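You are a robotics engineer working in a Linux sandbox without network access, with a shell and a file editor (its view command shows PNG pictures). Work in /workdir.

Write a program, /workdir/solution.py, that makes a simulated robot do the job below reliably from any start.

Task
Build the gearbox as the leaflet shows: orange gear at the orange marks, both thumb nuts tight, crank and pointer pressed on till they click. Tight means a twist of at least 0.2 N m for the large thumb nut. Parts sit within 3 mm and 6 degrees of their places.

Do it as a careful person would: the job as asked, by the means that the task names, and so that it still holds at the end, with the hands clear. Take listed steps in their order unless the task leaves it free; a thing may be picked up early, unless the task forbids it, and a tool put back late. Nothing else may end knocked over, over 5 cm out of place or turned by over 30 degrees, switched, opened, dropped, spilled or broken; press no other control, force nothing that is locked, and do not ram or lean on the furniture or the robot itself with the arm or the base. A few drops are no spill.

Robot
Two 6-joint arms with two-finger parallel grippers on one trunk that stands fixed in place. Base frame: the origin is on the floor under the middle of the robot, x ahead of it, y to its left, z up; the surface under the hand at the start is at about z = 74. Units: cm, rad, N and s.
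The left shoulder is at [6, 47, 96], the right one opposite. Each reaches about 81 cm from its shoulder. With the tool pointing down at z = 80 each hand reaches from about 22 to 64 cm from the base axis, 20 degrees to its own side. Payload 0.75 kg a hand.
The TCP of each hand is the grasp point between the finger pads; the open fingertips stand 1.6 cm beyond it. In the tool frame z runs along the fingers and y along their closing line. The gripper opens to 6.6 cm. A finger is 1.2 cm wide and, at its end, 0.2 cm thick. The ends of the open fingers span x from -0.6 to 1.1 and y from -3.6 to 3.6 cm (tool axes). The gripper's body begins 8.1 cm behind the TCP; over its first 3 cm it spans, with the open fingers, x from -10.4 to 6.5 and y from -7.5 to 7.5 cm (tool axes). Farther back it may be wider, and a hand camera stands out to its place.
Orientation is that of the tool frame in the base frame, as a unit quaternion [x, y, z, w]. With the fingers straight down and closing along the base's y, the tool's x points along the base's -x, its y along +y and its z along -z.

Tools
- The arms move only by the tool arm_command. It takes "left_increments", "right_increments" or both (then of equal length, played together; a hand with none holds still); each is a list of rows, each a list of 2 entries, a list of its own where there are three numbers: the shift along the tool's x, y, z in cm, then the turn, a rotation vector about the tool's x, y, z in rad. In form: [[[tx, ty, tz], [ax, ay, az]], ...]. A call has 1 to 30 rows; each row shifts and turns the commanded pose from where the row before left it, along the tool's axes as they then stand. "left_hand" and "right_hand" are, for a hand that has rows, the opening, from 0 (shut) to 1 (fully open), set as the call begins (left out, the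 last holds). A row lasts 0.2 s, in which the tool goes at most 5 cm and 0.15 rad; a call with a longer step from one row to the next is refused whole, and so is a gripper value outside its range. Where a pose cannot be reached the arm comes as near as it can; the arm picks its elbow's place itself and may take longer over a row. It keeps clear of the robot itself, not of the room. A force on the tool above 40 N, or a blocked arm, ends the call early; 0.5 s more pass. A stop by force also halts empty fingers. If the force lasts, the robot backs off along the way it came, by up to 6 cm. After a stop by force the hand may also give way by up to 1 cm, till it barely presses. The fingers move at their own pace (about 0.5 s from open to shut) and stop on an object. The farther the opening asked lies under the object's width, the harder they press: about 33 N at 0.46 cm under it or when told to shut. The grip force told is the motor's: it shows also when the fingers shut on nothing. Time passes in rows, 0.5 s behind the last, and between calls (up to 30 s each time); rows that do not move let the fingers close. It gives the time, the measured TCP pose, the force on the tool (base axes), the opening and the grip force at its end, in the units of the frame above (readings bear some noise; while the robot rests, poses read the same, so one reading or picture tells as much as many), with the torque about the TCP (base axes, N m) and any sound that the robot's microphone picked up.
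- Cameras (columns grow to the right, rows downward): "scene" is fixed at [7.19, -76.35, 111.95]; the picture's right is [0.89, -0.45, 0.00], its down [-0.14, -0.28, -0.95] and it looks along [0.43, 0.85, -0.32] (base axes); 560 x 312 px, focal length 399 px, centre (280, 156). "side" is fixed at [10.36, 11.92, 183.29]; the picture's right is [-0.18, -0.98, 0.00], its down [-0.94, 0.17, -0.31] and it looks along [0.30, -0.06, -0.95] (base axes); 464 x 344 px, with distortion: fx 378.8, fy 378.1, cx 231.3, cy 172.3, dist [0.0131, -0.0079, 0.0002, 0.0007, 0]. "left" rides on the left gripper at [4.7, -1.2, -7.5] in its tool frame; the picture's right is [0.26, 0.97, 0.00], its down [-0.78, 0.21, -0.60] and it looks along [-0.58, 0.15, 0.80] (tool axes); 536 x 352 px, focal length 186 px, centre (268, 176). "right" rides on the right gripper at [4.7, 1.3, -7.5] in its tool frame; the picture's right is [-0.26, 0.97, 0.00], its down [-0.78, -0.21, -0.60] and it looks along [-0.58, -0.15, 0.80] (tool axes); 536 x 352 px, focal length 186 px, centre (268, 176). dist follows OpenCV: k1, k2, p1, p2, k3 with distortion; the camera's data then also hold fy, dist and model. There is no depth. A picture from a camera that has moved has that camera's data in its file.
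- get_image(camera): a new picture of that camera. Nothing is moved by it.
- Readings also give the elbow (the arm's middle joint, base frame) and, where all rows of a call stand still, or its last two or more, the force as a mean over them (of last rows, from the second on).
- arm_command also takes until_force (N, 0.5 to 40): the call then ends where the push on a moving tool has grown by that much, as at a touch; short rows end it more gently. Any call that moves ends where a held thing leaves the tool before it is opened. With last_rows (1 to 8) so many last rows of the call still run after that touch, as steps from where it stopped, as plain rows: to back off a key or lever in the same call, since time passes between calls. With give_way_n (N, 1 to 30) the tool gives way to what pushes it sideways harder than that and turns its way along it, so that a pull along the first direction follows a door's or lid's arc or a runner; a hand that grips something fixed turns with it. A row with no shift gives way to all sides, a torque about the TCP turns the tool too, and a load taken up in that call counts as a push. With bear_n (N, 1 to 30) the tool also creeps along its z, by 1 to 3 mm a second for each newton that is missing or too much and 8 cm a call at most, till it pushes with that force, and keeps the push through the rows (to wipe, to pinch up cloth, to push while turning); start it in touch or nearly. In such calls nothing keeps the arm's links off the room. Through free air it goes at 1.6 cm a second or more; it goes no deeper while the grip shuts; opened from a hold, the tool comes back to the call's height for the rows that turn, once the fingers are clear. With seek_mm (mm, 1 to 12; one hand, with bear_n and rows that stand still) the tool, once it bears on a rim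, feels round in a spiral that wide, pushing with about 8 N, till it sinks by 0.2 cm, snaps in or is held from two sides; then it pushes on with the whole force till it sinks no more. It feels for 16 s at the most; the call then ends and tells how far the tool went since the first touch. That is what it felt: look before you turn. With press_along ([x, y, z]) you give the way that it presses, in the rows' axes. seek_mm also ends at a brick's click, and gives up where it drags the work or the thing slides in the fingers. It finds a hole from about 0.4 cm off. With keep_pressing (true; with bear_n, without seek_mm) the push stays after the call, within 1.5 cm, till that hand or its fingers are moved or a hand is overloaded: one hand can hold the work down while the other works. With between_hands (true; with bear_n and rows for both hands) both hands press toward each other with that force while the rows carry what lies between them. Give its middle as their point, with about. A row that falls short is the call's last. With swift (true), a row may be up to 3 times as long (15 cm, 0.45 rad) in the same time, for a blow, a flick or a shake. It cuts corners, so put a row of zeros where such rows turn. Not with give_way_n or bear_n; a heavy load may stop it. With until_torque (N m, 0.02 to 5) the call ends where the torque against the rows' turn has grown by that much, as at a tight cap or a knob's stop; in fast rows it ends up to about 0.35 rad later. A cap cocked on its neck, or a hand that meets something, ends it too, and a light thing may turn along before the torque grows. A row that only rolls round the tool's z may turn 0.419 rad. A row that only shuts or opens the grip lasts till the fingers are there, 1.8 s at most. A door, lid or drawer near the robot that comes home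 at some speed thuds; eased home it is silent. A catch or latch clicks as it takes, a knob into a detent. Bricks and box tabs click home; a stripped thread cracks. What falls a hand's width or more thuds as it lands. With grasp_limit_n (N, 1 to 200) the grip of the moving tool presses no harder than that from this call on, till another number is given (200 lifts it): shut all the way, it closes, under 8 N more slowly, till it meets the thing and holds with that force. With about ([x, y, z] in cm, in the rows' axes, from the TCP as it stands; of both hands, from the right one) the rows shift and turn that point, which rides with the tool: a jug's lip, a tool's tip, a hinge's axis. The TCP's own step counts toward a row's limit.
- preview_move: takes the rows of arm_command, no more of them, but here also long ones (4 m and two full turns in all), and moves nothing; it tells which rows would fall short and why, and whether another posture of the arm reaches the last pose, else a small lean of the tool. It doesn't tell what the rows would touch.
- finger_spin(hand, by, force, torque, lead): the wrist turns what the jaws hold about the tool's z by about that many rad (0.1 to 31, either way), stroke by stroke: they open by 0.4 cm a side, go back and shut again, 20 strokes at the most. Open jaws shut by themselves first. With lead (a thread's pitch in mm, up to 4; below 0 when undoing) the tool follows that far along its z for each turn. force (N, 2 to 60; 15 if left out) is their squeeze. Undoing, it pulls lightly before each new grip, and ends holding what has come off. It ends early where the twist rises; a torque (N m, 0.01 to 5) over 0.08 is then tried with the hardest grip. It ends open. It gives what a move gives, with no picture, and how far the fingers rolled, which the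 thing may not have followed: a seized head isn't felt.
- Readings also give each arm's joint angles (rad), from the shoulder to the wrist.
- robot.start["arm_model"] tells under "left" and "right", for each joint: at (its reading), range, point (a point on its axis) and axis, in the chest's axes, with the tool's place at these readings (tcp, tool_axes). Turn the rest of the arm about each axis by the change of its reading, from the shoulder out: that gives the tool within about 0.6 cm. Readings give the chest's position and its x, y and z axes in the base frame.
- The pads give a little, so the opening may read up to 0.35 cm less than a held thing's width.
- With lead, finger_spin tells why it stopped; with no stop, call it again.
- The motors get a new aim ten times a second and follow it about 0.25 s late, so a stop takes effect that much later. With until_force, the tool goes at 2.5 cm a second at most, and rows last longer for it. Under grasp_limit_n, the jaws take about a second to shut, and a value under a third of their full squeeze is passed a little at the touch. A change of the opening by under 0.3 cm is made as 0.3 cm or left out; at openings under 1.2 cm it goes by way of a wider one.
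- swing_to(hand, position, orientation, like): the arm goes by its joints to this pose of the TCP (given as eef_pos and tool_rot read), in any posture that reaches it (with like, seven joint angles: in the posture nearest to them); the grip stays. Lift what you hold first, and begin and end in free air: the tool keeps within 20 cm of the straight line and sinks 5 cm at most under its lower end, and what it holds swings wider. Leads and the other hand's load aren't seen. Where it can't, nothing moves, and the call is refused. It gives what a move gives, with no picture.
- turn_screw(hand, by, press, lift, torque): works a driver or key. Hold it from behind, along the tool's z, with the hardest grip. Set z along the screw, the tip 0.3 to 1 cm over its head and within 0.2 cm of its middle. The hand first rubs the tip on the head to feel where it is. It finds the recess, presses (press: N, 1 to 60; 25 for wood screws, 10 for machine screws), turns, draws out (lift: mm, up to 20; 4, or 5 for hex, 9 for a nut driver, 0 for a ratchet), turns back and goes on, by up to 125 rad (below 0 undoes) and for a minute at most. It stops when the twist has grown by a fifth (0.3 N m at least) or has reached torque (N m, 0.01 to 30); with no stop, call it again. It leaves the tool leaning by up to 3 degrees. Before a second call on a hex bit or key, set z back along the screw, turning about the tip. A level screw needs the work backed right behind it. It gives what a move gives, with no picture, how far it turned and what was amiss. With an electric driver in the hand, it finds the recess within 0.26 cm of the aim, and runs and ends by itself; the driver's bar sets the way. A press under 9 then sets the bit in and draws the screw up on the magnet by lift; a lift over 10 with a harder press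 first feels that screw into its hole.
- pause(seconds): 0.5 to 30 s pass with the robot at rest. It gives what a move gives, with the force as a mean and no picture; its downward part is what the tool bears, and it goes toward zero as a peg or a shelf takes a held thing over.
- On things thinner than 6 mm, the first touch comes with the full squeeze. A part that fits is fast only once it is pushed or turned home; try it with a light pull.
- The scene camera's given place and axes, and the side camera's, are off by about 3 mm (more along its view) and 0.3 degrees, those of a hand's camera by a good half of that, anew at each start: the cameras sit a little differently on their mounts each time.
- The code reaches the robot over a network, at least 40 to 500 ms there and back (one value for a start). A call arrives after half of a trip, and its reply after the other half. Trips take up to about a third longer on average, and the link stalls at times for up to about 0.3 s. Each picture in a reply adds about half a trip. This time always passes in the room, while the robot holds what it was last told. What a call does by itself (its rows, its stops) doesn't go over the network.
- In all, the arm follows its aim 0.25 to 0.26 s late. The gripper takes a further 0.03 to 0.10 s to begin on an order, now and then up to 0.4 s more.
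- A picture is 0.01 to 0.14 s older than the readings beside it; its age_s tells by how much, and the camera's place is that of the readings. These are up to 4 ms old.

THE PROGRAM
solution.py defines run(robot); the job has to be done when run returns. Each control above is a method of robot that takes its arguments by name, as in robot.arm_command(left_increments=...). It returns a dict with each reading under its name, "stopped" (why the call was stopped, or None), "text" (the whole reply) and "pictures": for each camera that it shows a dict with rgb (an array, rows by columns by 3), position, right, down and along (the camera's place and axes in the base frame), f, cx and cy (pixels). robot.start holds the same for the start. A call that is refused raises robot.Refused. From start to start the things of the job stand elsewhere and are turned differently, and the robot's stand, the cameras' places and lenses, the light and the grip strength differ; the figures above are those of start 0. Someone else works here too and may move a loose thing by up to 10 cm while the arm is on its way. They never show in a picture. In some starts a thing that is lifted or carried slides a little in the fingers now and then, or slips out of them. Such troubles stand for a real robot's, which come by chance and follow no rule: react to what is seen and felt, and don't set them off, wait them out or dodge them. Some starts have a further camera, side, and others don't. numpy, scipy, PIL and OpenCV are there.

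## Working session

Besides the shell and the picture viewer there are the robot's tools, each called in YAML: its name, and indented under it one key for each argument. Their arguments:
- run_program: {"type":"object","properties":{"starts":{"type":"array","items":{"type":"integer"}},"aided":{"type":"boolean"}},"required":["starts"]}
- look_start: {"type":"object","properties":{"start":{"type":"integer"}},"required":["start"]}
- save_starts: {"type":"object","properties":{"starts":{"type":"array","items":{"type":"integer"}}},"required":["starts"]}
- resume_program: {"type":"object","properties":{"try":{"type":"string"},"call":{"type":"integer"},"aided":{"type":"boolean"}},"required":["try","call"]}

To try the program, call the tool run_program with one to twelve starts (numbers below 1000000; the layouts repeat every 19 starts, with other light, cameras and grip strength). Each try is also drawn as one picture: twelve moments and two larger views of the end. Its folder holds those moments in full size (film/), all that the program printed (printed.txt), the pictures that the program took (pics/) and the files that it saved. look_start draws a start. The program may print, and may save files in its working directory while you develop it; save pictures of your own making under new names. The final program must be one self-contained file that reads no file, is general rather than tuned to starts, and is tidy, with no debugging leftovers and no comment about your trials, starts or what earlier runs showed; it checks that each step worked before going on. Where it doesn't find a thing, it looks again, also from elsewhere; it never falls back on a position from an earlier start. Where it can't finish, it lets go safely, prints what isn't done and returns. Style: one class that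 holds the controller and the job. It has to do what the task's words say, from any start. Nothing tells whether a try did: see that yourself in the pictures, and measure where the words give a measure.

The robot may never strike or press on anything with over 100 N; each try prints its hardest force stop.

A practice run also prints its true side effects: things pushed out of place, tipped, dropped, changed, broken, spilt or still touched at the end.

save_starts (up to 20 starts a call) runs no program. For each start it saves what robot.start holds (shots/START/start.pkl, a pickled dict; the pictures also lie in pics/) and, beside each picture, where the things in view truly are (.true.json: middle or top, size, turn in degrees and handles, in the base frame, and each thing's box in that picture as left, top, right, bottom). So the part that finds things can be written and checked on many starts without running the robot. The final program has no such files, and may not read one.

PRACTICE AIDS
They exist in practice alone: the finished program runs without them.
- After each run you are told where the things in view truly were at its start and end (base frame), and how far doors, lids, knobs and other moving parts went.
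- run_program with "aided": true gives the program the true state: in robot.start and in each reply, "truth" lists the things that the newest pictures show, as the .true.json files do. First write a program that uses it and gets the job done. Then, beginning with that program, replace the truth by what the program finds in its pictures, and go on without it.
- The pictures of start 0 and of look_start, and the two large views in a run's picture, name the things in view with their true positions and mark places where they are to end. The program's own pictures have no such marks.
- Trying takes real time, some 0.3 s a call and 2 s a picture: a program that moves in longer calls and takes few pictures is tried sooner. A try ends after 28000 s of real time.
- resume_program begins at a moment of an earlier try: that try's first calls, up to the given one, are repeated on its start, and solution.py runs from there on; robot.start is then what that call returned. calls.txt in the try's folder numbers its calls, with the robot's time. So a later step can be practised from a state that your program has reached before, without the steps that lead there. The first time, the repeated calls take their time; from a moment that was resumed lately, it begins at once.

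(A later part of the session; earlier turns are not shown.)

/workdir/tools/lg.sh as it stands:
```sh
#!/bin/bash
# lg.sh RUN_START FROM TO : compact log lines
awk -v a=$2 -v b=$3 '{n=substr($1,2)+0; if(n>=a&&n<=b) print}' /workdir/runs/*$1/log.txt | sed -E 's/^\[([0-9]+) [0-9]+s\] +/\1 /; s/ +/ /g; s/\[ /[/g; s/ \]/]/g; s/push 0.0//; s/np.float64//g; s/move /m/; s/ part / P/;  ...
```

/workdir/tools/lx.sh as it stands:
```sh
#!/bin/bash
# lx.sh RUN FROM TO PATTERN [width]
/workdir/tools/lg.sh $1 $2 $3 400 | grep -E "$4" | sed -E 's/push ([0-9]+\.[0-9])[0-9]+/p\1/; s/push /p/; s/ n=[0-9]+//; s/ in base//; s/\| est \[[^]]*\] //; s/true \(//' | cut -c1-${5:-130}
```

run_program:
  starts: [145,146,147,148,149,150,151,152,154,157]
  aided: true

```text
start 145: the program ran to its end; ended at 1153 s after 573 calls; force stops 0; side effects: none; picture: runs/043_start145/film.png
truly, at the start (base frame, cm): gearbox base middle [52.0, 5.0, 79.0], turned -90.0 degrees; orange gear shaft middle [68.6, 33.5, 78.6], turned 12.0 degrees; blue gear shaft middle [62.3, 14.6, 77.8], turned 53.0 degrees; yellow gear shaft middle [54.9, 27.2, 78.2], turned 92.0 degrees; green gear shaft middle [36.5, 25.6, 78.6], turned -31.0 degrees; red-sealed bearing middle [55.4, -13.8, 75.3], turned -93.0 degrees; red-sealed bearing middle [55.1, -18.8, 75.3], turned -93.0 degrees; red-sealed bearing middle [54.8, -23.8, 75.3], turned -93.0 degrees; red-sealed bearing middle [54.5, -28.8, 75.3], turned -93.0 degrees; red-sealed bearing middle [49.2, -13.5, 75.3], turned -93.0 degrees; red-sealed bearing middle [48.9, -18.5, 75.3], turned -93.0 degrees; red-sealed bearing middle [48.6, -23.5, 75.3], turned -93.0 degrees; red-sealed bearing middle [48.3, -28.4, 75.3], turned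 -93.0 degrees; bearing bridge middle [61.1, -24.2, 75.8], turned -93.0 degrees; pillar sleeve middle [36.0, 10.3, 76.5], turned -104.0 degrees; pillar sleeve middle [50.8, 53.1, 76.5], turned -132.0 degrees
truly, at the end (base frame, cm): gearbox base middle [51.5, 5.1, 79.0], turned -87.0 degrees; orange gear shaft middle [68.6, 33.5, 78.6], turned 12.0 degrees; blue gear shaft middle [62.3, 14.6, 77.8], turned 53.0 degrees; yellow gear shaft middle [54.9, 27.2, 78.2], turned 92.0 degrees; green gear shaft middle [36.5, 25.6, 78.6], turned -31.0 degrees; red-sealed bearing middle [55.4, -13.8, 75.3], turned -93.0 degrees; red-sealed bearing middle [55.1, -18.8, 75.3], turned -93.0 degrees; red-sealed bearing middle [54.8, -23.8, 75.3], turned -93.0 degrees; red-sealed bearing middle [54.5, -28.8, 75.3], turned -93.0 degrees; red-sealed bearing middle [49.2, -13.5, 75.3], turned -93.0 degrees; red-sealed bearing middle [48.9, -18.5, 75.3], turned -93.0 degrees; red-sealed bearing middle [48.6, -23.5, 75.3], turned -93.0 degrees; red-sealed bearing middle [48.3, -28.4, 75.3], turned -93.0 degrees; bearing bridge middle [51.5, 5.1, 81.6], turned -88.0 degrees; pillar sleeve middle [52.0, -5.1, 78.6], turned 143.0 degrees; large thumb nut middle [51.0, 15.3, 82.7], turned -55.0 degrees
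[] calls 119 cpu 22 missing [] leaflet True
Setback: the thumb nut did not take the thread that way up; trying again.

start 146: the program ran to its end; ended at 1056 s after 526 calls; force stops 0; side effects: none; picture: runs/043_start146/film.png
truly, at the start (base frame, cm): gearbox base middle [43.8, -5.6, 79.0], turned -83.0 degrees; orange gear shaft middle [49.9, 27.5, 79.0], turned 162.0 degrees; blue gear shaft middle [27.9, 31.0, 77.8], turned 91.0 degrees; yellow gear shaft middle [48.7, 42.0, 77.8], turned 123.0 degrees; green gear shaft middle [32.2, 42.4, 78.6], turned 154.0 degrees; red-sealed bearing middle [46.4, -24.5, 75.3], turned -100.0 degrees; red-sealed bearing middle [45.5, -29.5, 75.3], turned -100.0 degrees; red-sealed bearing middle [44.6, -34.4, 75.3], turned -100.0 degrees; red-sealed bearing middle [43.7, -39.3, 75.3], turned -100.0 degrees; red-sealed bearing middle [40.3, -23.4, 75.3], turned -100.0 degrees; red-sealed bearing middle [39.4, -28.4, 75.3], turned -100.0 degrees; red-sealed bearing middle [38.5, -33.3, 75.3], turned -100.0 degrees; red-sealed bearing middle [37.6, -38.2, 75.3], turned -100.0 degrees; bearing bridge middle [50.8, -35.5, 75.8], turned -100.0 degrees; pillar sleeve middle [22.3, 22.2, 76.5], turned 88.0 degrees; pillar sleeve middle [30.1, 20.1, 76.5], turned -60.0 degrees
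truly, at the end (base frame, cm): gearbox base middle [43.8, -5.6, 79.0], turned -82.0 degrees; orange gear shaft middle [49.9, 27.5, 79.0], turned 162.0 degrees; blue gear shaft middle [27.9, 31.0, 77.8], turned 91.0 degrees; yellow gear shaft middle [48.7, 42.0, 77.8], turned 123.0 degrees; green gear shaft middle [32.2, 42.4, 78.6], turned 154.0 degrees; red-sealed bearing middle [46.4, -24.5, 75.3], turned -100.0 degrees; red-sealed bearing middle [45.5, -29.5, 75.3], turned -100.0 degrees; red-sealed bearing middle [44.6, -34.4, 75.3], turned -100.0 degrees; red-sealed bearing middle [43.7, -39.3, 75.3], turned -100.0 degrees; red-sealed bearing middle [40.3, -23.4, 75.3], turned -100.0 degrees; red-sealed bearing middle [39.4, -28.4, 75.3], turned -100.0 degrees; red-sealed bearing middle [38.5, -33.3, 75.3], turned -100.0 degrees; red-sealed bearing middle [37.6, -38.2, 75.3], turned -100.0 degrees; bearing bridge middle [43.7, -5.6, 81.6], turned -82.0 degrees; pillar sleeve middle [45.1, -15.7, 78.6], turned 122.0 degrees; pillar sleeve middle [42.3, 4.5, 78.6], turned -71.0 degrees
[] calls 114 cpu 25 missing [] leaflet True
Setback: the thumb nut did not take the thread that way up; trying again.

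start 147: the program ran to its end; ended at 1230 s after 515 calls; force stops 0; side effects: none; picture: runs/043_start147/film.png
truly, at the start (base frame, cm): gearbox base middle [44.6, 3.6, 79.0], turned -87.0 degrees; orange gear shaft middle [41.7, 23.2, 79.0], turned 36.0 degrees; blue gear shaft middle [52.5, 32.5, 78.2], turned 34.0 degrees; yellow gear shaft middle [28.6, 35.2, 77.8], turned -146.0 degrees; green gear shaft middle [44.9, 51.3, 78.6], turned -15.0 degrees; red-sealed bearing middle [45.4, -14.2, 75.3], turned -90.0 degrees; red-sealed bearing middle [45.4, -19.2, 75.3], turned -90.0 degrees; red-sealed bearing middle [45.4, -24.2, 75.3], turned -90.0 degrees; red-sealed bearing middle [45.4, -29.2, 75.3], turned -90.0 degrees; red-sealed bearing middle [39.2, -14.2, 75.3], turned -90.0 degrees; red-sealed bearing middle [39.2, -19.2, 75.3], turned -90.0 degrees; red-sealed bearing middle [39.2, -24.2, 75.3], turned -90.0 degrees; red-sealed bearing middle [39.2, -29.2, 75.3], turned -90.0 degrees; bearing bridge middle [51.7, -24.2, 75.8], turned -90.0 degrees; pillar sleeve middle [28.9, 2.5, 76.5], turned -16.0 degrees; pillar sleeve middle [57.0, 39.6, 76.5], turned 91.0 degrees
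truly, at the end (base frame, cm): gearbox base middle [44.4, 3.7, 79.0], turned -88.0 degrees; orange gear shaft middle [41.7, 23.2, 79.0], turned 36.0 degrees; blue gear shaft middle [52.5, 32.5, 78.2], turned 34.0 degrees; yellow gear shaft middle [28.6, 35.2, 77.8], turned -146.0 degrees; green gear shaft middle [44.9, 51.3, 78.6], turned -15.0 degrees; red-sealed bearing middle [45.4, -14.2, 75.3], turned -90.0 degrees; red-sealed bearing middle [45.4, -19.2, 75.3], turned -90.0 degrees; red-sealed bearing middle [45.4, -24.2, 75.3], turned -90.0 degrees; red-sealed bearing middle [45.4, -29.2, 75.3], turned -90.0 degrees; red-sealed bearing middle [39.2, -14.2, 75.3], turned -90.0 degrees; red-sealed bearing middle [39.2, -19.2, 75.3], turned -90.0 degrees; red-sealed bearing middle [39.2, -24.2, 75.3], turned -90.0 degrees; red-sealed bearing middle [39.2, -29.2, 75.3], turned -90.0 degrees; bearing bridge middle [44.4, 3.7, 81.6], turned -88.0 degrees; pillar sleeve middle [44.0, 13.9, 78.6], turned -3.0 degrees; pillar sleeve middle [44.8, -6.5, 78.6], turned 81.0 degrees
[] calls 122 cpu 25 missing [] leaflet True
Setback: the thumb nut did not take the thread that way up; trying again.

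start 148: the program ran to its end; ended at 1209 s after 546 calls; force stops 0; side effects: none; picture: runs/043_start148/film.png
truly, at the start (base frame, cm): gearbox base middle [49.0, 3.7, 79.0], turned -95.0 degrees; orange gear shaft middle [68.1, 45.7, 78.6], turned 47.0 degrees; blue gear shaft middle [33.5, 0.4, 77.8], turned -43.0 degrees; yellow gear shaft middle [58.0, 53.4, 77.8], turned -59.0 degrees; green gear shaft middle [63.9, 33.7, 78.6], turned -120.0 degrees; red-sealed bearing middle [49.0, -13.5, 75.3], turned -90.0 degrees; red-sealed bearing middle [49.0, -18.5, 75.3], turned -90.0 degrees; red-sealed bearing middle [49.0, -23.5, 75.3], turned -90.0 degrees; red-sealed bearing middle [49.0, -28.5, 75.3], turned -90.0 degrees; red-sealed bearing middle [42.8, -13.5, 75.3], turned -90.0 degrees; red-sealed bearing middle [42.8, -18.5, 75.3], turned -90.0 degrees; red-sealed bearing middle [42.8, -23.5, 75.3], turned -90.0 degrees; red-sealed bearing middle [42.8, -28.5, 75.3], turned -90.0 degrees; bearing bridge middle [55.3, -23.5, 75.8], turned -90.0 degrees; pillar sleeve middle [34.7, 9.0, 76.5], turned 105.0 degrees; pillar sleeve middle [40.1, 43.0, 76.9], turned -161.0 degrees
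truly, at the end (base frame, cm): gearbox base middle [48.8, 3.8, 79.0], turned -95.0 degrees; orange gear shaft middle [68.1, 45.7, 78.6], turned 47.0 degrees; blue gear shaft middle [33.5, 0.4, 77.8], turned -43.0 degrees; yellow gear shaft middle [58.0, 53.4, 77.8], turned -59.0 degrees; green gear shaft middle [63.9, 33.7, 78.6], turned -120.0 degrees; red-sealed bearing middle [49.0, -13.5, 75.3], turned -90.0 degrees; red-sealed bearing middle [49.0, -18.5, 75.3], turned -90.0 degrees; red-sealed bearing middle [49.0, -23.5, 75.3], turned -90.0 degrees; red-sealed bearing middle [49.0, -28.5, 75.3], turned -90.0 degrees; red-sealed bearing middle [42.8, -13.5, 75.3], turned -90.0 degrees; red-sealed bearing middle [42.8, -18.5, 75.3], turned -90.0 degrees; red-sealed bearing middle [42.8, -23.5, 75.3], turned -90.0 degrees; red-sealed bearing middle [42.8, -28.5, 75.3], turned -90.0 degrees; bearing bridge middle [48.8, 3.9, 81.6], turned -95.0 degrees; pillar sleeve middle [48.0, -6.4, 78.6], turned 104.0 degrees; large thumb nut middle [49.6, 14.0, 82.7], turned -74.0 degrees
['OFF orange gear shaft [ 0.9 -0.8  0.1] tilt 0/0', 'OFF yellow gear shaft [ 0.9 -0.6  0.1] tilt 1/0', 'OFF green gear shaft [ 0.8 -0.6  0.1] tilt 0/0'] calls 117 cpu 23 missing [] leaflet True
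Setback: the thumb nut did not take the thread that way up; trying again.

start 149: the program ran to its end; ended at 1434 s after 642 calls; force stops 0; side effects: none; picture: runs/043_start149/film.png
truly, at the start (base frame, cm): gearbox base middle [47.2, 10.9, 79.0], turned -88.0 degrees; orange gear shaft middle [39.5, 54.7, 78.6], turned 49.0 degrees; blue gear shaft middle [32.0, 7.6, 77.8], turned 114.0 degrees; yellow gear shaft middle [67.3, 44.7, 77.8], turned -50.0 degrees; green gear shaft middle [57.5, 36.8, 79.0], turned -112.0 degrees; red-sealed bearing middle [49.9, -8.9, 75.3], turned -87.0 degrees; red-sealed bearing middle [50.1, -13.9, 75.3], turned -87.0 degrees; red-sealed bearing middle [50.4, -18.9, 75.3], turned -87.0 degrees; red-sealed bearing middle [50.7, -23.9, 75.3], turned -87.0 degrees; red-sealed bearing middle [43.7, -9.3, 75.3], turned -87.0 degrees; red-sealed bearing middle [44.0, -14.3, 75.3], turned -87.0 degrees; red-sealed bearing middle [44.2, -19.3, 75.3], turned -87.0 degrees; red-sealed bearing middle [44.5, -24.3, 75.3], turned -87.0 degrees; bearing bridge middle [56.7, -18.6, 75.8], turned -87.0 degrees; pillar sleeve middle [35.6, 39.3, 76.5], turned -48.0 degrees; pillar sleeve middle [50.8, 31.0, 76.9], turned 124.0 degrees
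truly, at the end (base frame, cm): gearbox base middle [52.1, 14.4, 79.0], turned -50.0 degrees; orange gear shaft middle [39.5, 54.7, 78.6], turned 49.0 degrees; blue gear shaft middle [32.0, 7.6, 77.8], turned 114.0 degrees; yellow gear shaft middle [67.3, 44.7, 77.8], turned -50.0 degrees; green gear shaft middle [57.5, 37.9, 79.0], turned -112.0 degrees; red-sealed bearing middle [49.9, -8.9, 75.3], turned -87.0 degrees; red-sealed bearing middle [50.1, -13.9, 75.3], turned -87.0 degrees; red-sealed bearing middle [50.4, -18.9, 75.3], turned -87.0 degrees; red-sealed bearing middle [50.7, -23.9, 75.3], turned -87.0 degrees; red-sealed bearing middle [43.7, -9.3, 75.3], turned -87.0 degrees; red-sealed bearing middle [44.0, -14.3, 75.3], turned -87.0 degrees; red-sealed bearing middle [44.2, -19.3, 75.3], turned -87.0 degrees; red-sealed bearing middle [44.5, -24.3, 75.3], turned -87.0 degrees; bearing bridge middle [52.1, 14.4, 81.6], turned -51.0 degrees; pillar sleeve middle [58.6, 6.6, 78.6], turned 18.0 degrees; pillar sleeve middle [45.6, 22.2, 78.6], turned 151.0 degrees
[] calls 119 cpu 22 missing [] leaflet True
Setback: the bridge slipped out of the fingers; trying again.
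Setback: the thumb nut is not where it was; trying again.
Setback: the thumb nut did not take the thread that way up; trying again.

start 150: the program ran to its end; ended at 1124 s after 517 calls; force stops 0; side effects: none; picture: runs/043_start150/film.png
truly, at the start (base frame, cm): gearbox base middle [49.0, 4.5, 79.0], turned -98.0 degrees; orange gear shaft middle [35.1, 12.6, 78.6], turned 132.0 degrees; blue gear shaft middle [52.1, 39.9, 78.2], turned 77.0 degrees; yellow gear shaft middle [47.3, 56.0, 77.8], turned 152.0 degrees; green gear shaft middle [31.2, 3.5, 78.6], turned -69.0 degrees; red-sealed bearing middle [49.2, -13.1, 75.3], turned -91.0 degrees; red-sealed bearing middle [49.1, -18.1, 75.3], turned -91.0 degrees; red-sealed bearing middle [49.1, -23.1, 75.3], turned -91.0 degrees; red-sealed bearing middle [49.0, -28.1, 75.3], turned -91.0 degrees; red-sealed bearing middle [43.0, -13.0, 75.3], turned -91.0 degrees; red-sealed bearing middle [42.9, -18.0, 75.3], turned -91.0 degrees; red-sealed bearing middle [42.9, -23.0, 75.3], turned -91.0 degrees; red-sealed bearing middle [42.8, -28.0, 75.3], turned -91.0 degrees; bearing bridge middle [55.4, -23.1, 75.8], turned -91.0 degrees; pillar sleeve middle [45.5, 43.0, 76.9], turned 69.0 degrees; pillar sleeve middle [40.2, 43.0, 76.9], turned -31.0 degrees
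truly, at the end (base frame, cm): gearbox base middle [48.5, 4.7, 79.0], turned -97.0 degrees; orange gear shaft middle [35.1, 12.6, 78.6], turned 132.0 degrees; blue gear shaft middle [52.1, 39.9, 78.2], turned 77.0 degrees; yellow gear shaft middle [47.3, 56.0, 77.8], turned 152.0 degrees; green gear shaft middle [31.2, 3.5, 78.6], turned -69.0 degrees; red-sealed bearing middle [49.2, -13.1, 75.3], turned -91.0 degrees; red-sealed bearing middle [49.1, -18.1, 75.3], turned -91.0 degrees; red-sealed bearing middle [49.1, -23.1, 75.3], turned -91.0 degrees; red-sealed bearing middle [49.0, -28.1, 75.3], turned -91.0 degrees; red-sealed bearing middle [43.0, -13.0, 75.3], turned -91.0 degrees; red-sealed bearing middle [42.9, -18.0, 75.3], turned -91.0 degrees; red-sealed bearing middle [42.9, -23.0, 75.3], turned -91.0 degrees; red-sealed bearing middle [42.8, -28.0, 75.3], turned -91.0 degrees; bearing bridge middle [48.4, 4.7, 81.6], turned -97.0 degrees; pillar sleeve middle [49.8, 14.8, 78.6], turned 31.0 degrees; pillar sleeve middle [47.2, -5.4, 78.6], turned -136.0 degrees
[] calls 115 cpu 24 missing [] leaflet True
Setback: the thumb nut did not take the thread that way up; trying again.

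start 151: the program ran to its end; ended at 1071 s after 572 calls; force stops 0; side effects: none; picture: runs/043_start151/film.png
truly, at the start (base frame, cm): gearbox base middle [49.0, 1.0, 79.0], turned -91.0 degrees; orange gear shaft middle [57.0, 20.4, 79.0], turned -75.0 degrees; blue gear shaft middle [29.9, 46.7, 77.8], turned -11.0 degrees; yellow gear shaft middle [64.7, 34.7, 77.8], turned 177.0 degrees; green gear shaft middle [32.6, 28.5, 78.6], turned -13.0 degrees; red-sealed bearing middle [49.8, -18.2, 75.3], turned -94.0 degrees; red-sealed bearing middle [49.5, -23.2, 75.3], turned -94.0 degrees; red-sealed bearing middle [49.2, -28.2, 75.3], turned -94.0 degrees; red-sealed bearing middle [48.9, -33.2, 75.3], turned -94.0 degrees; red-sealed bearing middle [43.6, -17.8, 75.3], turned -94.0 degrees; red-sealed bearing middle [43.3, -22.8, 75.3], turned -94.0 degrees; red-sealed bearing middle [43.0, -27.8, 75.3], turned -94.0 degrees; red-sealed bearing middle [42.7, -32.8, 75.3], turned -94.0 degrees; bearing bridge middle [55.5, -28.6, 75.8], turned -94.0 degrees; pillar sleeve middle [60.0, 49.3, 76.5], turned 179.0 degrees; pillar sleeve middle [52.9, 22.0, 76.9], turned -155.0 degrees
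truly, at the end (base frame, cm): gearbox base middle [48.8, 1.1, 79.0], turned -89.0 degrees; orange gear shaft middle [57.0, 20.4, 79.0], turned -75.0 degrees; blue gear shaft middle [29.9, 46.7, 77.8], turned -11.0 degrees; yellow gear shaft middle [64.7, 34.7, 77.8], turned 177.0 degrees; green gear shaft middle [32.6, 28.5, 78.6], turned -13.0 degrees; red-sealed bearing middle [50.0, -18.1, 75.3], turned -94.0 degrees; red-sealed bearing middle [49.7, -23.1, 75.3], turned -94.0 degrees; red-sealed bearing middle [49.3, -28.1, 75.3], turned -94.0 degrees; red-sealed bearing middle [49.0, -33.1, 75.3], turned -94.0 degrees; red-sealed bearing middle [43.8, -17.7, 75.3], turned -94.0 degrees; red-sealed bearing middle [43.5, -22.7, 75.3], turned -94.0 degrees; red-sealed bearing middle [43.2, -27.7, 75.3], turned -94.0 degrees; red-sealed bearing middle [42.8, -32.7, 75.3], turned -94.0 degrees; bearing bridge middle [48.7, 1.2, 81.6], turned -89.0 degrees; pillar sleeve middle [48.9, -9.1, 78.6], turned 99.0 degrees; pillar sleeve middle [48.6, 11.3, 78.6], turned -171.0 degrees
[] calls 118 cpu 23 missing [] leaflet True
Setback: the thumb nut did not take the thread that way up; trying again.

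start 152: the program ran to its end; ended at 1977 s after 964 calls; force stops 0; side effects: none; picture: runs/043_start152/film.png
truly, at the start (base frame, cm): gearbox base middle [43.4, 4.3, 79.0], turned -82.0 degrees; orange gear shaft middle [53.8, 17.0, 78.6], turned -172.0 degrees; blue gear shaft middle [28.2, 33.2, 77.8], turned 149.0 degrees; yellow gear shaft middle [67.5, 39.3, 77.8], turned -1.0 degrees; green gear shaft middle [47.7, 30.5, 77.4], turned -33.0 degrees; red-sealed bearing middle [45.3, -13.8, 75.3], turned -94.0 degrees; red-sealed bearing middle [44.9, -18.8, 75.3], turned -94.0 degrees; red-sealed bearing middle [44.6, -23.7, 75.3], turned -94.0 degrees; red-sealed bearing middle [44.2, -28.7, 75.3], turned -94.0 degrees; red-sealed bearing middle [39.1, -13.3, 75.3], turned -94.0 degrees; red-sealed bearing middle [38.8, -18.3, 75.3], turned -94.0 degrees; red-sealed bearing middle [38.4, -23.3, 75.3], turned -94.0 degrees; red-sealed bearing middle [38.1, -28.3, 75.3], turned -94.0 degrees; bearing bridge middle [50.9, -24.2, 75.8], turned -94.0 degrees; pillar sleeve middle [24.8, 46.7, 76.5], turned 6.0 degrees; pillar sleeve middle [48.1, 36.1, 76.9], turned 104.0 degrees
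truly, at the end (base frame, cm): gearbox base middle [43.4, 4.3, 79.0], turned -82.0 degrees; orange gear shaft middle [53.8, 17.0, 78.6], turned -172.0 degrees; blue gear shaft middle [28.2, 33.2, 77.8], turned 149.0 degrees; yellow gear shaft middle [67.5, 39.3, 77.8], turned -1.0 degrees; green gear shaft middle [48.1, 30.3, 77.4], turned -32.0 degrees; red-sealed bearing middle [45.3, -13.8, 75.3], turned -94.0 degrees; red-sealed bearing middle [44.9, -18.8, 75.3], turned -94.0 degrees; red-sealed bearing middle [44.6, -23.7, 75.3], turned -94.0 degrees; red-sealed bearing middle [44.2, -28.7, 75.3], turned -94.0 degrees; red-sealed bearing middle [39.1, -13.3, 75.3], turned -94.0 degrees; red-sealed bearing middle [38.7, -18.3, 75.3], turned -94.0 degrees; red-sealed bearing middle [38.4, -23.3, 75.3], turned -94.0 degrees; red-sealed bearing middle [38.0, -28.3, 75.3], turned -94.0 degrees; bearing bridge middle [43.4, 4.2, 81.6], turned -82.0 degrees; pillar sleeve middle [44.9, -5.8, 78.6], turned 135.0 degrees; pillar sleeve middle [41.9, 14.3, 78.6], turned 10.0 degrees
[] calls 119 cpu 28 missing [] leaflet True
Setback: the fingers did not get to the thumb nut; trying again.
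Setback: the thumb nut did not take the thread that way up; trying again.
Setback: the thumb nut slipped out of the fingers; trying again.
Setback: the thumb nut did not take the thread that way up; trying again.
Setback: the thumb nut is not where it was; trying again.
Setback: the thumb nut did not take the thread that way up; trying again.
Setback: the thumb nut did not take the thread that way up; trying again.
Setback: the thumb nut did not take the thread that way up; trying again.
FAILED step 15                               ~~~~~^^^^^^
  File "/tmp/gb.py", line 2223, in fit
    raise Unfinished(f'the {step.parts[0].name} could not be fitted')
gb.Unfinished: the thumb nut could not be fitted

start 154: the program ran to its end; ended at 1068 s after 535 calls; force stops 0; side effects: none; picture: runs/043_start154/film.png
truly, at the start (base frame, cm): gearbox base middle [48.1, -0.3, 79.0], turned -86.0 degrees; orange gear shaft middle [42.7, 35.1, 79.0], turned -158.0 degrees; blue gear shaft middle [49.1, 17.7, 78.2], turned -76.0 degrees; yellow gear shaft middle [30.9, 25.4, 77.8], turned -157.0 degrees; green gear shaft middle [65.0, 30.5, 78.6], turned 58.0 degrees; red-sealed bearing middle [49.5, -18.7, 75.3], turned -86.0 degrees; red-sealed bearing middle [49.9, -23.7, 75.3], turned -86.0 degrees; red-sealed bearing middle [50.2, -28.7, 75.3], turned -86.0 degrees; red-sealed bearing middle [50.6, -33.7, 75.3], turned -86.0 degrees; red-sealed bearing middle [43.4, -19.1, 75.3], turned -86.0 degrees; red-sealed bearing middle [43.7, -24.1, 75.3], turned -86.0 degrees; red-sealed bearing middle [44.0, -29.1, 75.3], turned -86.0 degrees; red-sealed bearing middle [44.4, -34.1, 75.3], turned -86.0 degrees; bearing bridge middle [56.5, -28.3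, 75.8], turned -86.0 degrees; pillar sleeve middle [56.1, 9.8, 76.5], turned -129.0 degrees; pillar sleeve middle [49.5, 35.0, 76.9], turned 76.0 degrees
truly, at the end (base frame, cm): gearbox base middle [48.0, -0.2, 79.0], turned -85.0 degrees; orange gear shaft middle [42.7, 35.1, 79.0], turned -158.0 degrees; blue gear shaft middle [49.1, 17.7, 78.2], turned -76.0 degrees; yellow gear shaft middle [30.9, 25.4, 77.8], turned -157.0 degrees; green gear shaft middle [65.0, 30.5, 78.6], turned 58.0 degrees; red-sealed bearing middle [49.5, -18.7, 75.3], turned -86.0 degrees; red-sealed bearing middle [49.9, -23.7, 75.3], turned -86.0 degrees; red-sealed bearing middle [50.2, -28.7, 75.3], turned -86.0 degrees; red-sealed bearing middle [50.6, -33.7, 75.3], turned -86.0 degrees; red-sealed bearing middle [43.4, -19.1, 75.3], turned -86.0 degrees; red-sealed bearing middle [43.7, -24.1, 75.3], turned -86.0 degrees; red-sealed bearing middle [44.0, -29.1, 75.3], turned -86.0 degrees; red-sealed bearing middle [44.4, -34.1, 75.3], turned -86.0 degrees; bearing bridge middle [47.9, -0.2, 81.6], turned -86.0 degrees; pillar sleeve middle [47.2, 10.0, 78.6], turned -110.0 degrees; pillar sleeve middle [48.8, -10.4, 78.6], turned 17.0 degrees
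['OFF red-sealed bearing [0.7 0.5 0.1] tilt 0/0'] calls 118 cpu 29 missing [] leaflet True
Setback: the thumb nut did not take the thread that way up; trying again.

start 157: the program ran to its end; ended at 1019 s after 516 calls; force stops 0; side effects: none; picture: runs/043_start157/film.png
truly, at the start (base frame, cm): gearbox base middle [46.2, 1.4, 79.0], turned -91.0 degrees; orange gear shaft middle [56.0, 33.6, 79.0], turned 0.0 degrees; blue gear shaft middle [35.6, 18.0, 77.8], turned 173.0 degrees; yellow gear shaft middle [36.1, 9.5, 77.8], turned 166.0 degrees; green gear shaft middle [36.1, 37.8, 78.6], turned -24.0 degrees; red-sealed bearing middle [50.6, -18.6, 75.3], turned -93.0 degrees; red-sealed bearing middle [50.3, -23.5, 75.3], turned -93.0 degrees; red-sealed bearing middle [50.0, -28.5, 75.3], turned -93.0 degrees; red-sealed bearing middle [49.7, -33.5, 75.3], turned -93.0 degrees; red-sealed bearing middle [44.4, -18.2, 75.3], turned -93.0 degrees; red-sealed bearing middle [44.1, -23.2, 75.3], turned -93.0 degrees; red-sealed bearing middle [43.8, -28.2, 75.3], turned -93.0 degrees; red-sealed bearing middle [43.5, -33.2, 75.3], turned -93.0 degrees; bearing bridge middle [56.3, -28.9, 75.8], turned -93.0 degrees; pillar sleeve middle [64.0, 31.5, 76.5], turned -28.0 degrees; pillar sleeve middle [34.8, -6.4, 76.5], turned 58.0 degrees
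truly, at the end (base frame, cm): gearbox base middle [46.3, 1.4, 79.0], turned -91.0 degrees; orange gear shaft middle [56.0, 33.6, 79.0], turned 0.0 degrees; blue gear shaft middle [35.6, 18.0, 77.8], turned 173.0 degrees; yellow gear shaft middle [36.1, 9.5, 77.8], turned 166.0 degrees; green gear shaft middle [36.1, 37.8, 78.6], turned -24.0 degrees; red-sealed bearing middle [50.6, -18.6, 75.3], turned -93.0 degrees; red-sealed bearing middle [50.3, -23.5, 75.3], turned -93.0 degrees; red-sealed bearing middle [50.0, -28.5, 75.3], turned -93.0 degrees; red-sealed bearing middle [49.7, -33.5, 75.3], turned -93.0 degrees; red-sealed bearing middle [44.4, -18.2, 75.3], turned -93.0 degrees; red-sealed bearing middle [44.1, -23.2, 75.3], turned -93.0 degrees; red-sealed bearing middle [43.8, -28.2, 75.3], turned -93.0 degrees; red-sealed bearing middle [43.5, -33.2, 75.3], turned -93.0 degrees; bearing bridge middle [46.2, 1.3, 81.6], turned -91.0 degrees; pillar sleeve middle [46.0, -8.8, 78.6], turned -14.0 degrees; pillar sleeve middle [46.4, 11.6, 78.6], turned 69.0 degrees
['OFF red-sealed bearing [-0.4 -0.9  0.1] tilt 0/0', 'OFF red-sealed bearing [-0.4 -0.9 -0. ] tilt 0/0', 'OFF red-sealed bearing [-0.7 -0.9  0.1] tilt 1/0', 'OFF red-sealed bearing [-0.6 -0.7  0.1] tilt 0/0', 'OFF pillar sleeve [ 0.4 -1.  -0. ] tilt 1/0', 'OFF bearing bridge [-0.5 -0.9  0.1] tilt 0/0', 'OFF orange gear shaft [ 0.4 -0.9  0. ] tilt 1/0'] calls 120 cpu 26 missing [] leaflet True
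Setback: the thumb nut did not take the thread that way up; trying again.
```

```bash
cd /workdir/tools; ./lx.sh 043_start152 0 9999 "RELEASE thumb|TAKE thumb|PRINT|NUTH|INSPECT thumb" | head -80
```

```text
107 INSPECT thumb nut [43.9 -33.8 74.9] -> [([44.0, -33.8, 74.7], 1, (0.88), True, (1.0))]
111 INSPECT thumb nut [29.1 -28.4 74.9] -> [([29.2, -28.4, 74.1], 0, (0.86), True, (1.0))]
221 TAKE thumb nut right cost 2.09 grip -40.0 final False at [44 -33.9 75] tilt 2
242 RELEASE thumb nut [43.61 -3.38 1.39] axis [0.934 0.357] | true None
256 TAKE thumb nut right cost 0.44 grip -90.0 final False at [47 -40 75.4] tilt 89
273 RELEASE thumb nut [43.85 -3 1.9] axis [0.575 0.242] | true None
285 INSPECT thumb nut [47.1 -39.9 74.9] -> [([47.3, -39.8, 74.4], 1, (0.87), True, (1.0))]
285 TAKE thumb nut right cost 2.52 grip 0.0 final False at [47.3 -39.8 74.4] tilt 1
305 RELEASE thumb nut [0.38 -12.06 0.2] axis [-0.001 0.001] | true None
308 TAKE thumb nut left cost 0.02 grip 0.0 final True at [32.2 2 74.7] tilt 1
333 RELEASE thumb nut [-10.17 -0 9.31] axis [0.004 0.002] | true None
341 NUTH 0.05 0.86
348 NUTH -0.01 0.88
355 NUTH -0.05 1.0
360 NUTH -0.06 0.85
367 NUTH -0.04 0.96
372 NUTH -0.06 0.92
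375 TAKE thumb nut left cost 11.55 grip -74.0 final False at [42.1 14.3 82.7] tilt 0
389 PRINT Setback: the fingers did not get to the thumb nut; trying again.
402 NUTH -0.03 0.85
409 NUTH -0.12 0.94
416 NUTH -0.15 0.95
423 NUTH -0.13 0.95
432 NUTH -0.11 0.88
439 NUTH -0.15 0.97
442 TAKE thumb nut left cost 0.33 grip 0.0 final False at [42.1 14.4 82.6] tilt 4
460 RELEASE thumb nut [-24.06 -13.4 -0.12] axis [0.068 -0.027] | true None
462 PRINT Setback: the thumb nut did not take the thread that way up; trying again.
471 INSPECT thumb nut [26.8 25.9 74.9] -> [([27.0, 25.8, 74.1], 0, (0.88), True, (1.0))]
471 TAKE thumb nut left cost 0.67 grip 0.0 final True at [27 25.8 74.1] tilt 0
493 RELEASE thumb nut [-10.24 0.02 9.48] axis [0.003 -0.005] | true None
501 NUTH -0.01 0.91
508 NUTH -0.07 0.84
515 NUTH -0.08 0.94
522 NUTH -0.1 0.88
529 NUTH -0.11 1.0
536 NUTH -0.12 0.9
539 TAKE thumb nut left cost 0.52 grip 0.0 final False at [42.2 14.3 82.7] tilt 0
550 PRINT Setback: the thumb nut slipped out of the fingers; trying again.
559 INSPECT thumb nut [24.5 14.3 74.9] -> [([24.6, 14.2, 74.4], 1, (0.87), True, (1.0))]
559 TAKE thumb nut left cost 2.66 grip 29.0 final True at [24.6 14.2 74.4] tilt 1
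582 RELEASE thumb nut [-10.16 -0.04 9.27] axis [0.003 -0.004] | true None
590 NUTH 0.02 0.87
597 NUTH -0.04 0.92
604 NUTH -0.06 0.88
611 NUTH -0.07 0.99
618 NUTH -0.07 0.85
625 NUTH -0.09 0.95
628 TAKE thumb nut left cost 0.77 grip 0.0 final False at [42.1 14.3 82.7] tilt 0
646 RELEASE thumb nut [-24.11 -13.24 -0.18] axis [-0.002 0] | true None
648 PRINT Setback: the thumb nut did not take the thread that way up; trying again.
657 INSPECT thumb nut [26.8 26 74.9] -> [([27.0, 26.0, 74.2], 0, (0.87), True, (1.0))]
657 TAKE thumb nut left cost 1.63 grip 0.0 final True at [27 26 74.2] tilt 0
659 PRINT Setback: the thumb nut is not where it was; trying again.
668 INSPECT thumb nut [21.4 23.2 74.9] -> [([21.6, 23.2, 74.1], 1, (0.87), True, (1.0))]
668 TAKE thumb nut left cost 5.49 grip 36.0 final True at [21.6 23.2 74.1] tilt 1
689 RELEASE thumb nut [-10.25 -0.03 9.26] axis [0.008 -0.004] | true None
698 NUTH -0.02 0.88
705 NUTH -0.14 0.94
712 NUTH -0.13 0.94
719 NUTH -0.17 0.92
726 NUTH -0.15 0.89
733 NUTH -0.09 0.94
736 TAKE thumb nut left cost 1.13 grip 0.0 final False at [42 14.4 82.7] tilt 0
754 RELEASE thumb nut [-24.04 -13.12 -0.03] axis [0.002 0.002] | true None
756 PRINT Setback: the thumb nut did not take the thread that way up; trying again.
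766 INSPECT thumb nut [27 26 74.9] -> [([27.2, 26.0, 74.2], 0, (0.87), True, (1.0))]
766 TAKE thumb nut left cost 2.01 grip 0.0 final True at [27.2 26 74.2] tilt 0
788 RELEASE thumb nut [-10.24 -0.04 9.29] axis [0.016 0.022] | true None
798 NUTH 0.01 0.89
805 NUTH -0.07 0.86
812 NUTH -0.07 0.95
819 NUTH -0.13 0.92
826 NUTH -0.07 0.92
833 NUTH -0.09 0.94
836 TAKE thumb nut left cost 1.6 grip 0.0 final False at [42 14.4 82.7] tilt 0
853 RELEASE thumb nut [-23.97 -13.14 -0.14] axis [-0.001 -0] | true None
855 PRINT Setback: the thumb nut did not take the thread that way up; trying again.
864 INSPECT thumb nut [26.9 25.9 74.9] -> [([27.1, 25.8, 74.2], 0, (0.88), True, (1.0))]
864 TAKE thumb nut left cost 2.3 grip 8.0 final True at [27.1 25.8 74.2] tilt 0
```

```bash
cd /workdir/tools; ./lx.sh 043_start149 0 9999 "BASEMOVED|PRINT|STOP|stopped|SLIP" | head -60; wc -l ../src/*.py; cat build.py
```

```text
223 !! arm_command stopped in row 6 (left hand): the held thing left the tool; the commanded pose is now the measured one {'heard'
223 PRINT Setback: the bridge slipped out of the fingers; trying again.
422 PRINT Setback: the thumb nut is not where it was; trying again.
429 BASEMOVED [6.86 2.66] 27.7 0.9887640449438202
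499 PRINT Setback: the thumb nut did not take the thread that way up; trying again.
618 !! arm_command stopped in row 23 (left hand): the torque grew by the amount asked; the commanded pose is now the measured one 
   405 ../src/a_geo.py
   135 ../src/b_shapes.py
   347 ../src/c_core.py
   149 ../src/d_motion.py
   365 ../src/e_find.py
   209 ../src/f_plan.py
   262 ../src/g_hand.py
   405 ../src/h_job.py
  2277 total
import glob,sys
def source(): return ''.join(open(f).read() for f in sorted(glob.glob('/workdir/src/[a-z]_*.py')))
def module():
    import types
    m=types.ModuleType('gb'); sys.modules['gb']=m; s=source(); open('/tmp/gb.py','w').write(s); exec(compile(s,'/tmp/gb.py','exec'),m.__dict__); return m
```

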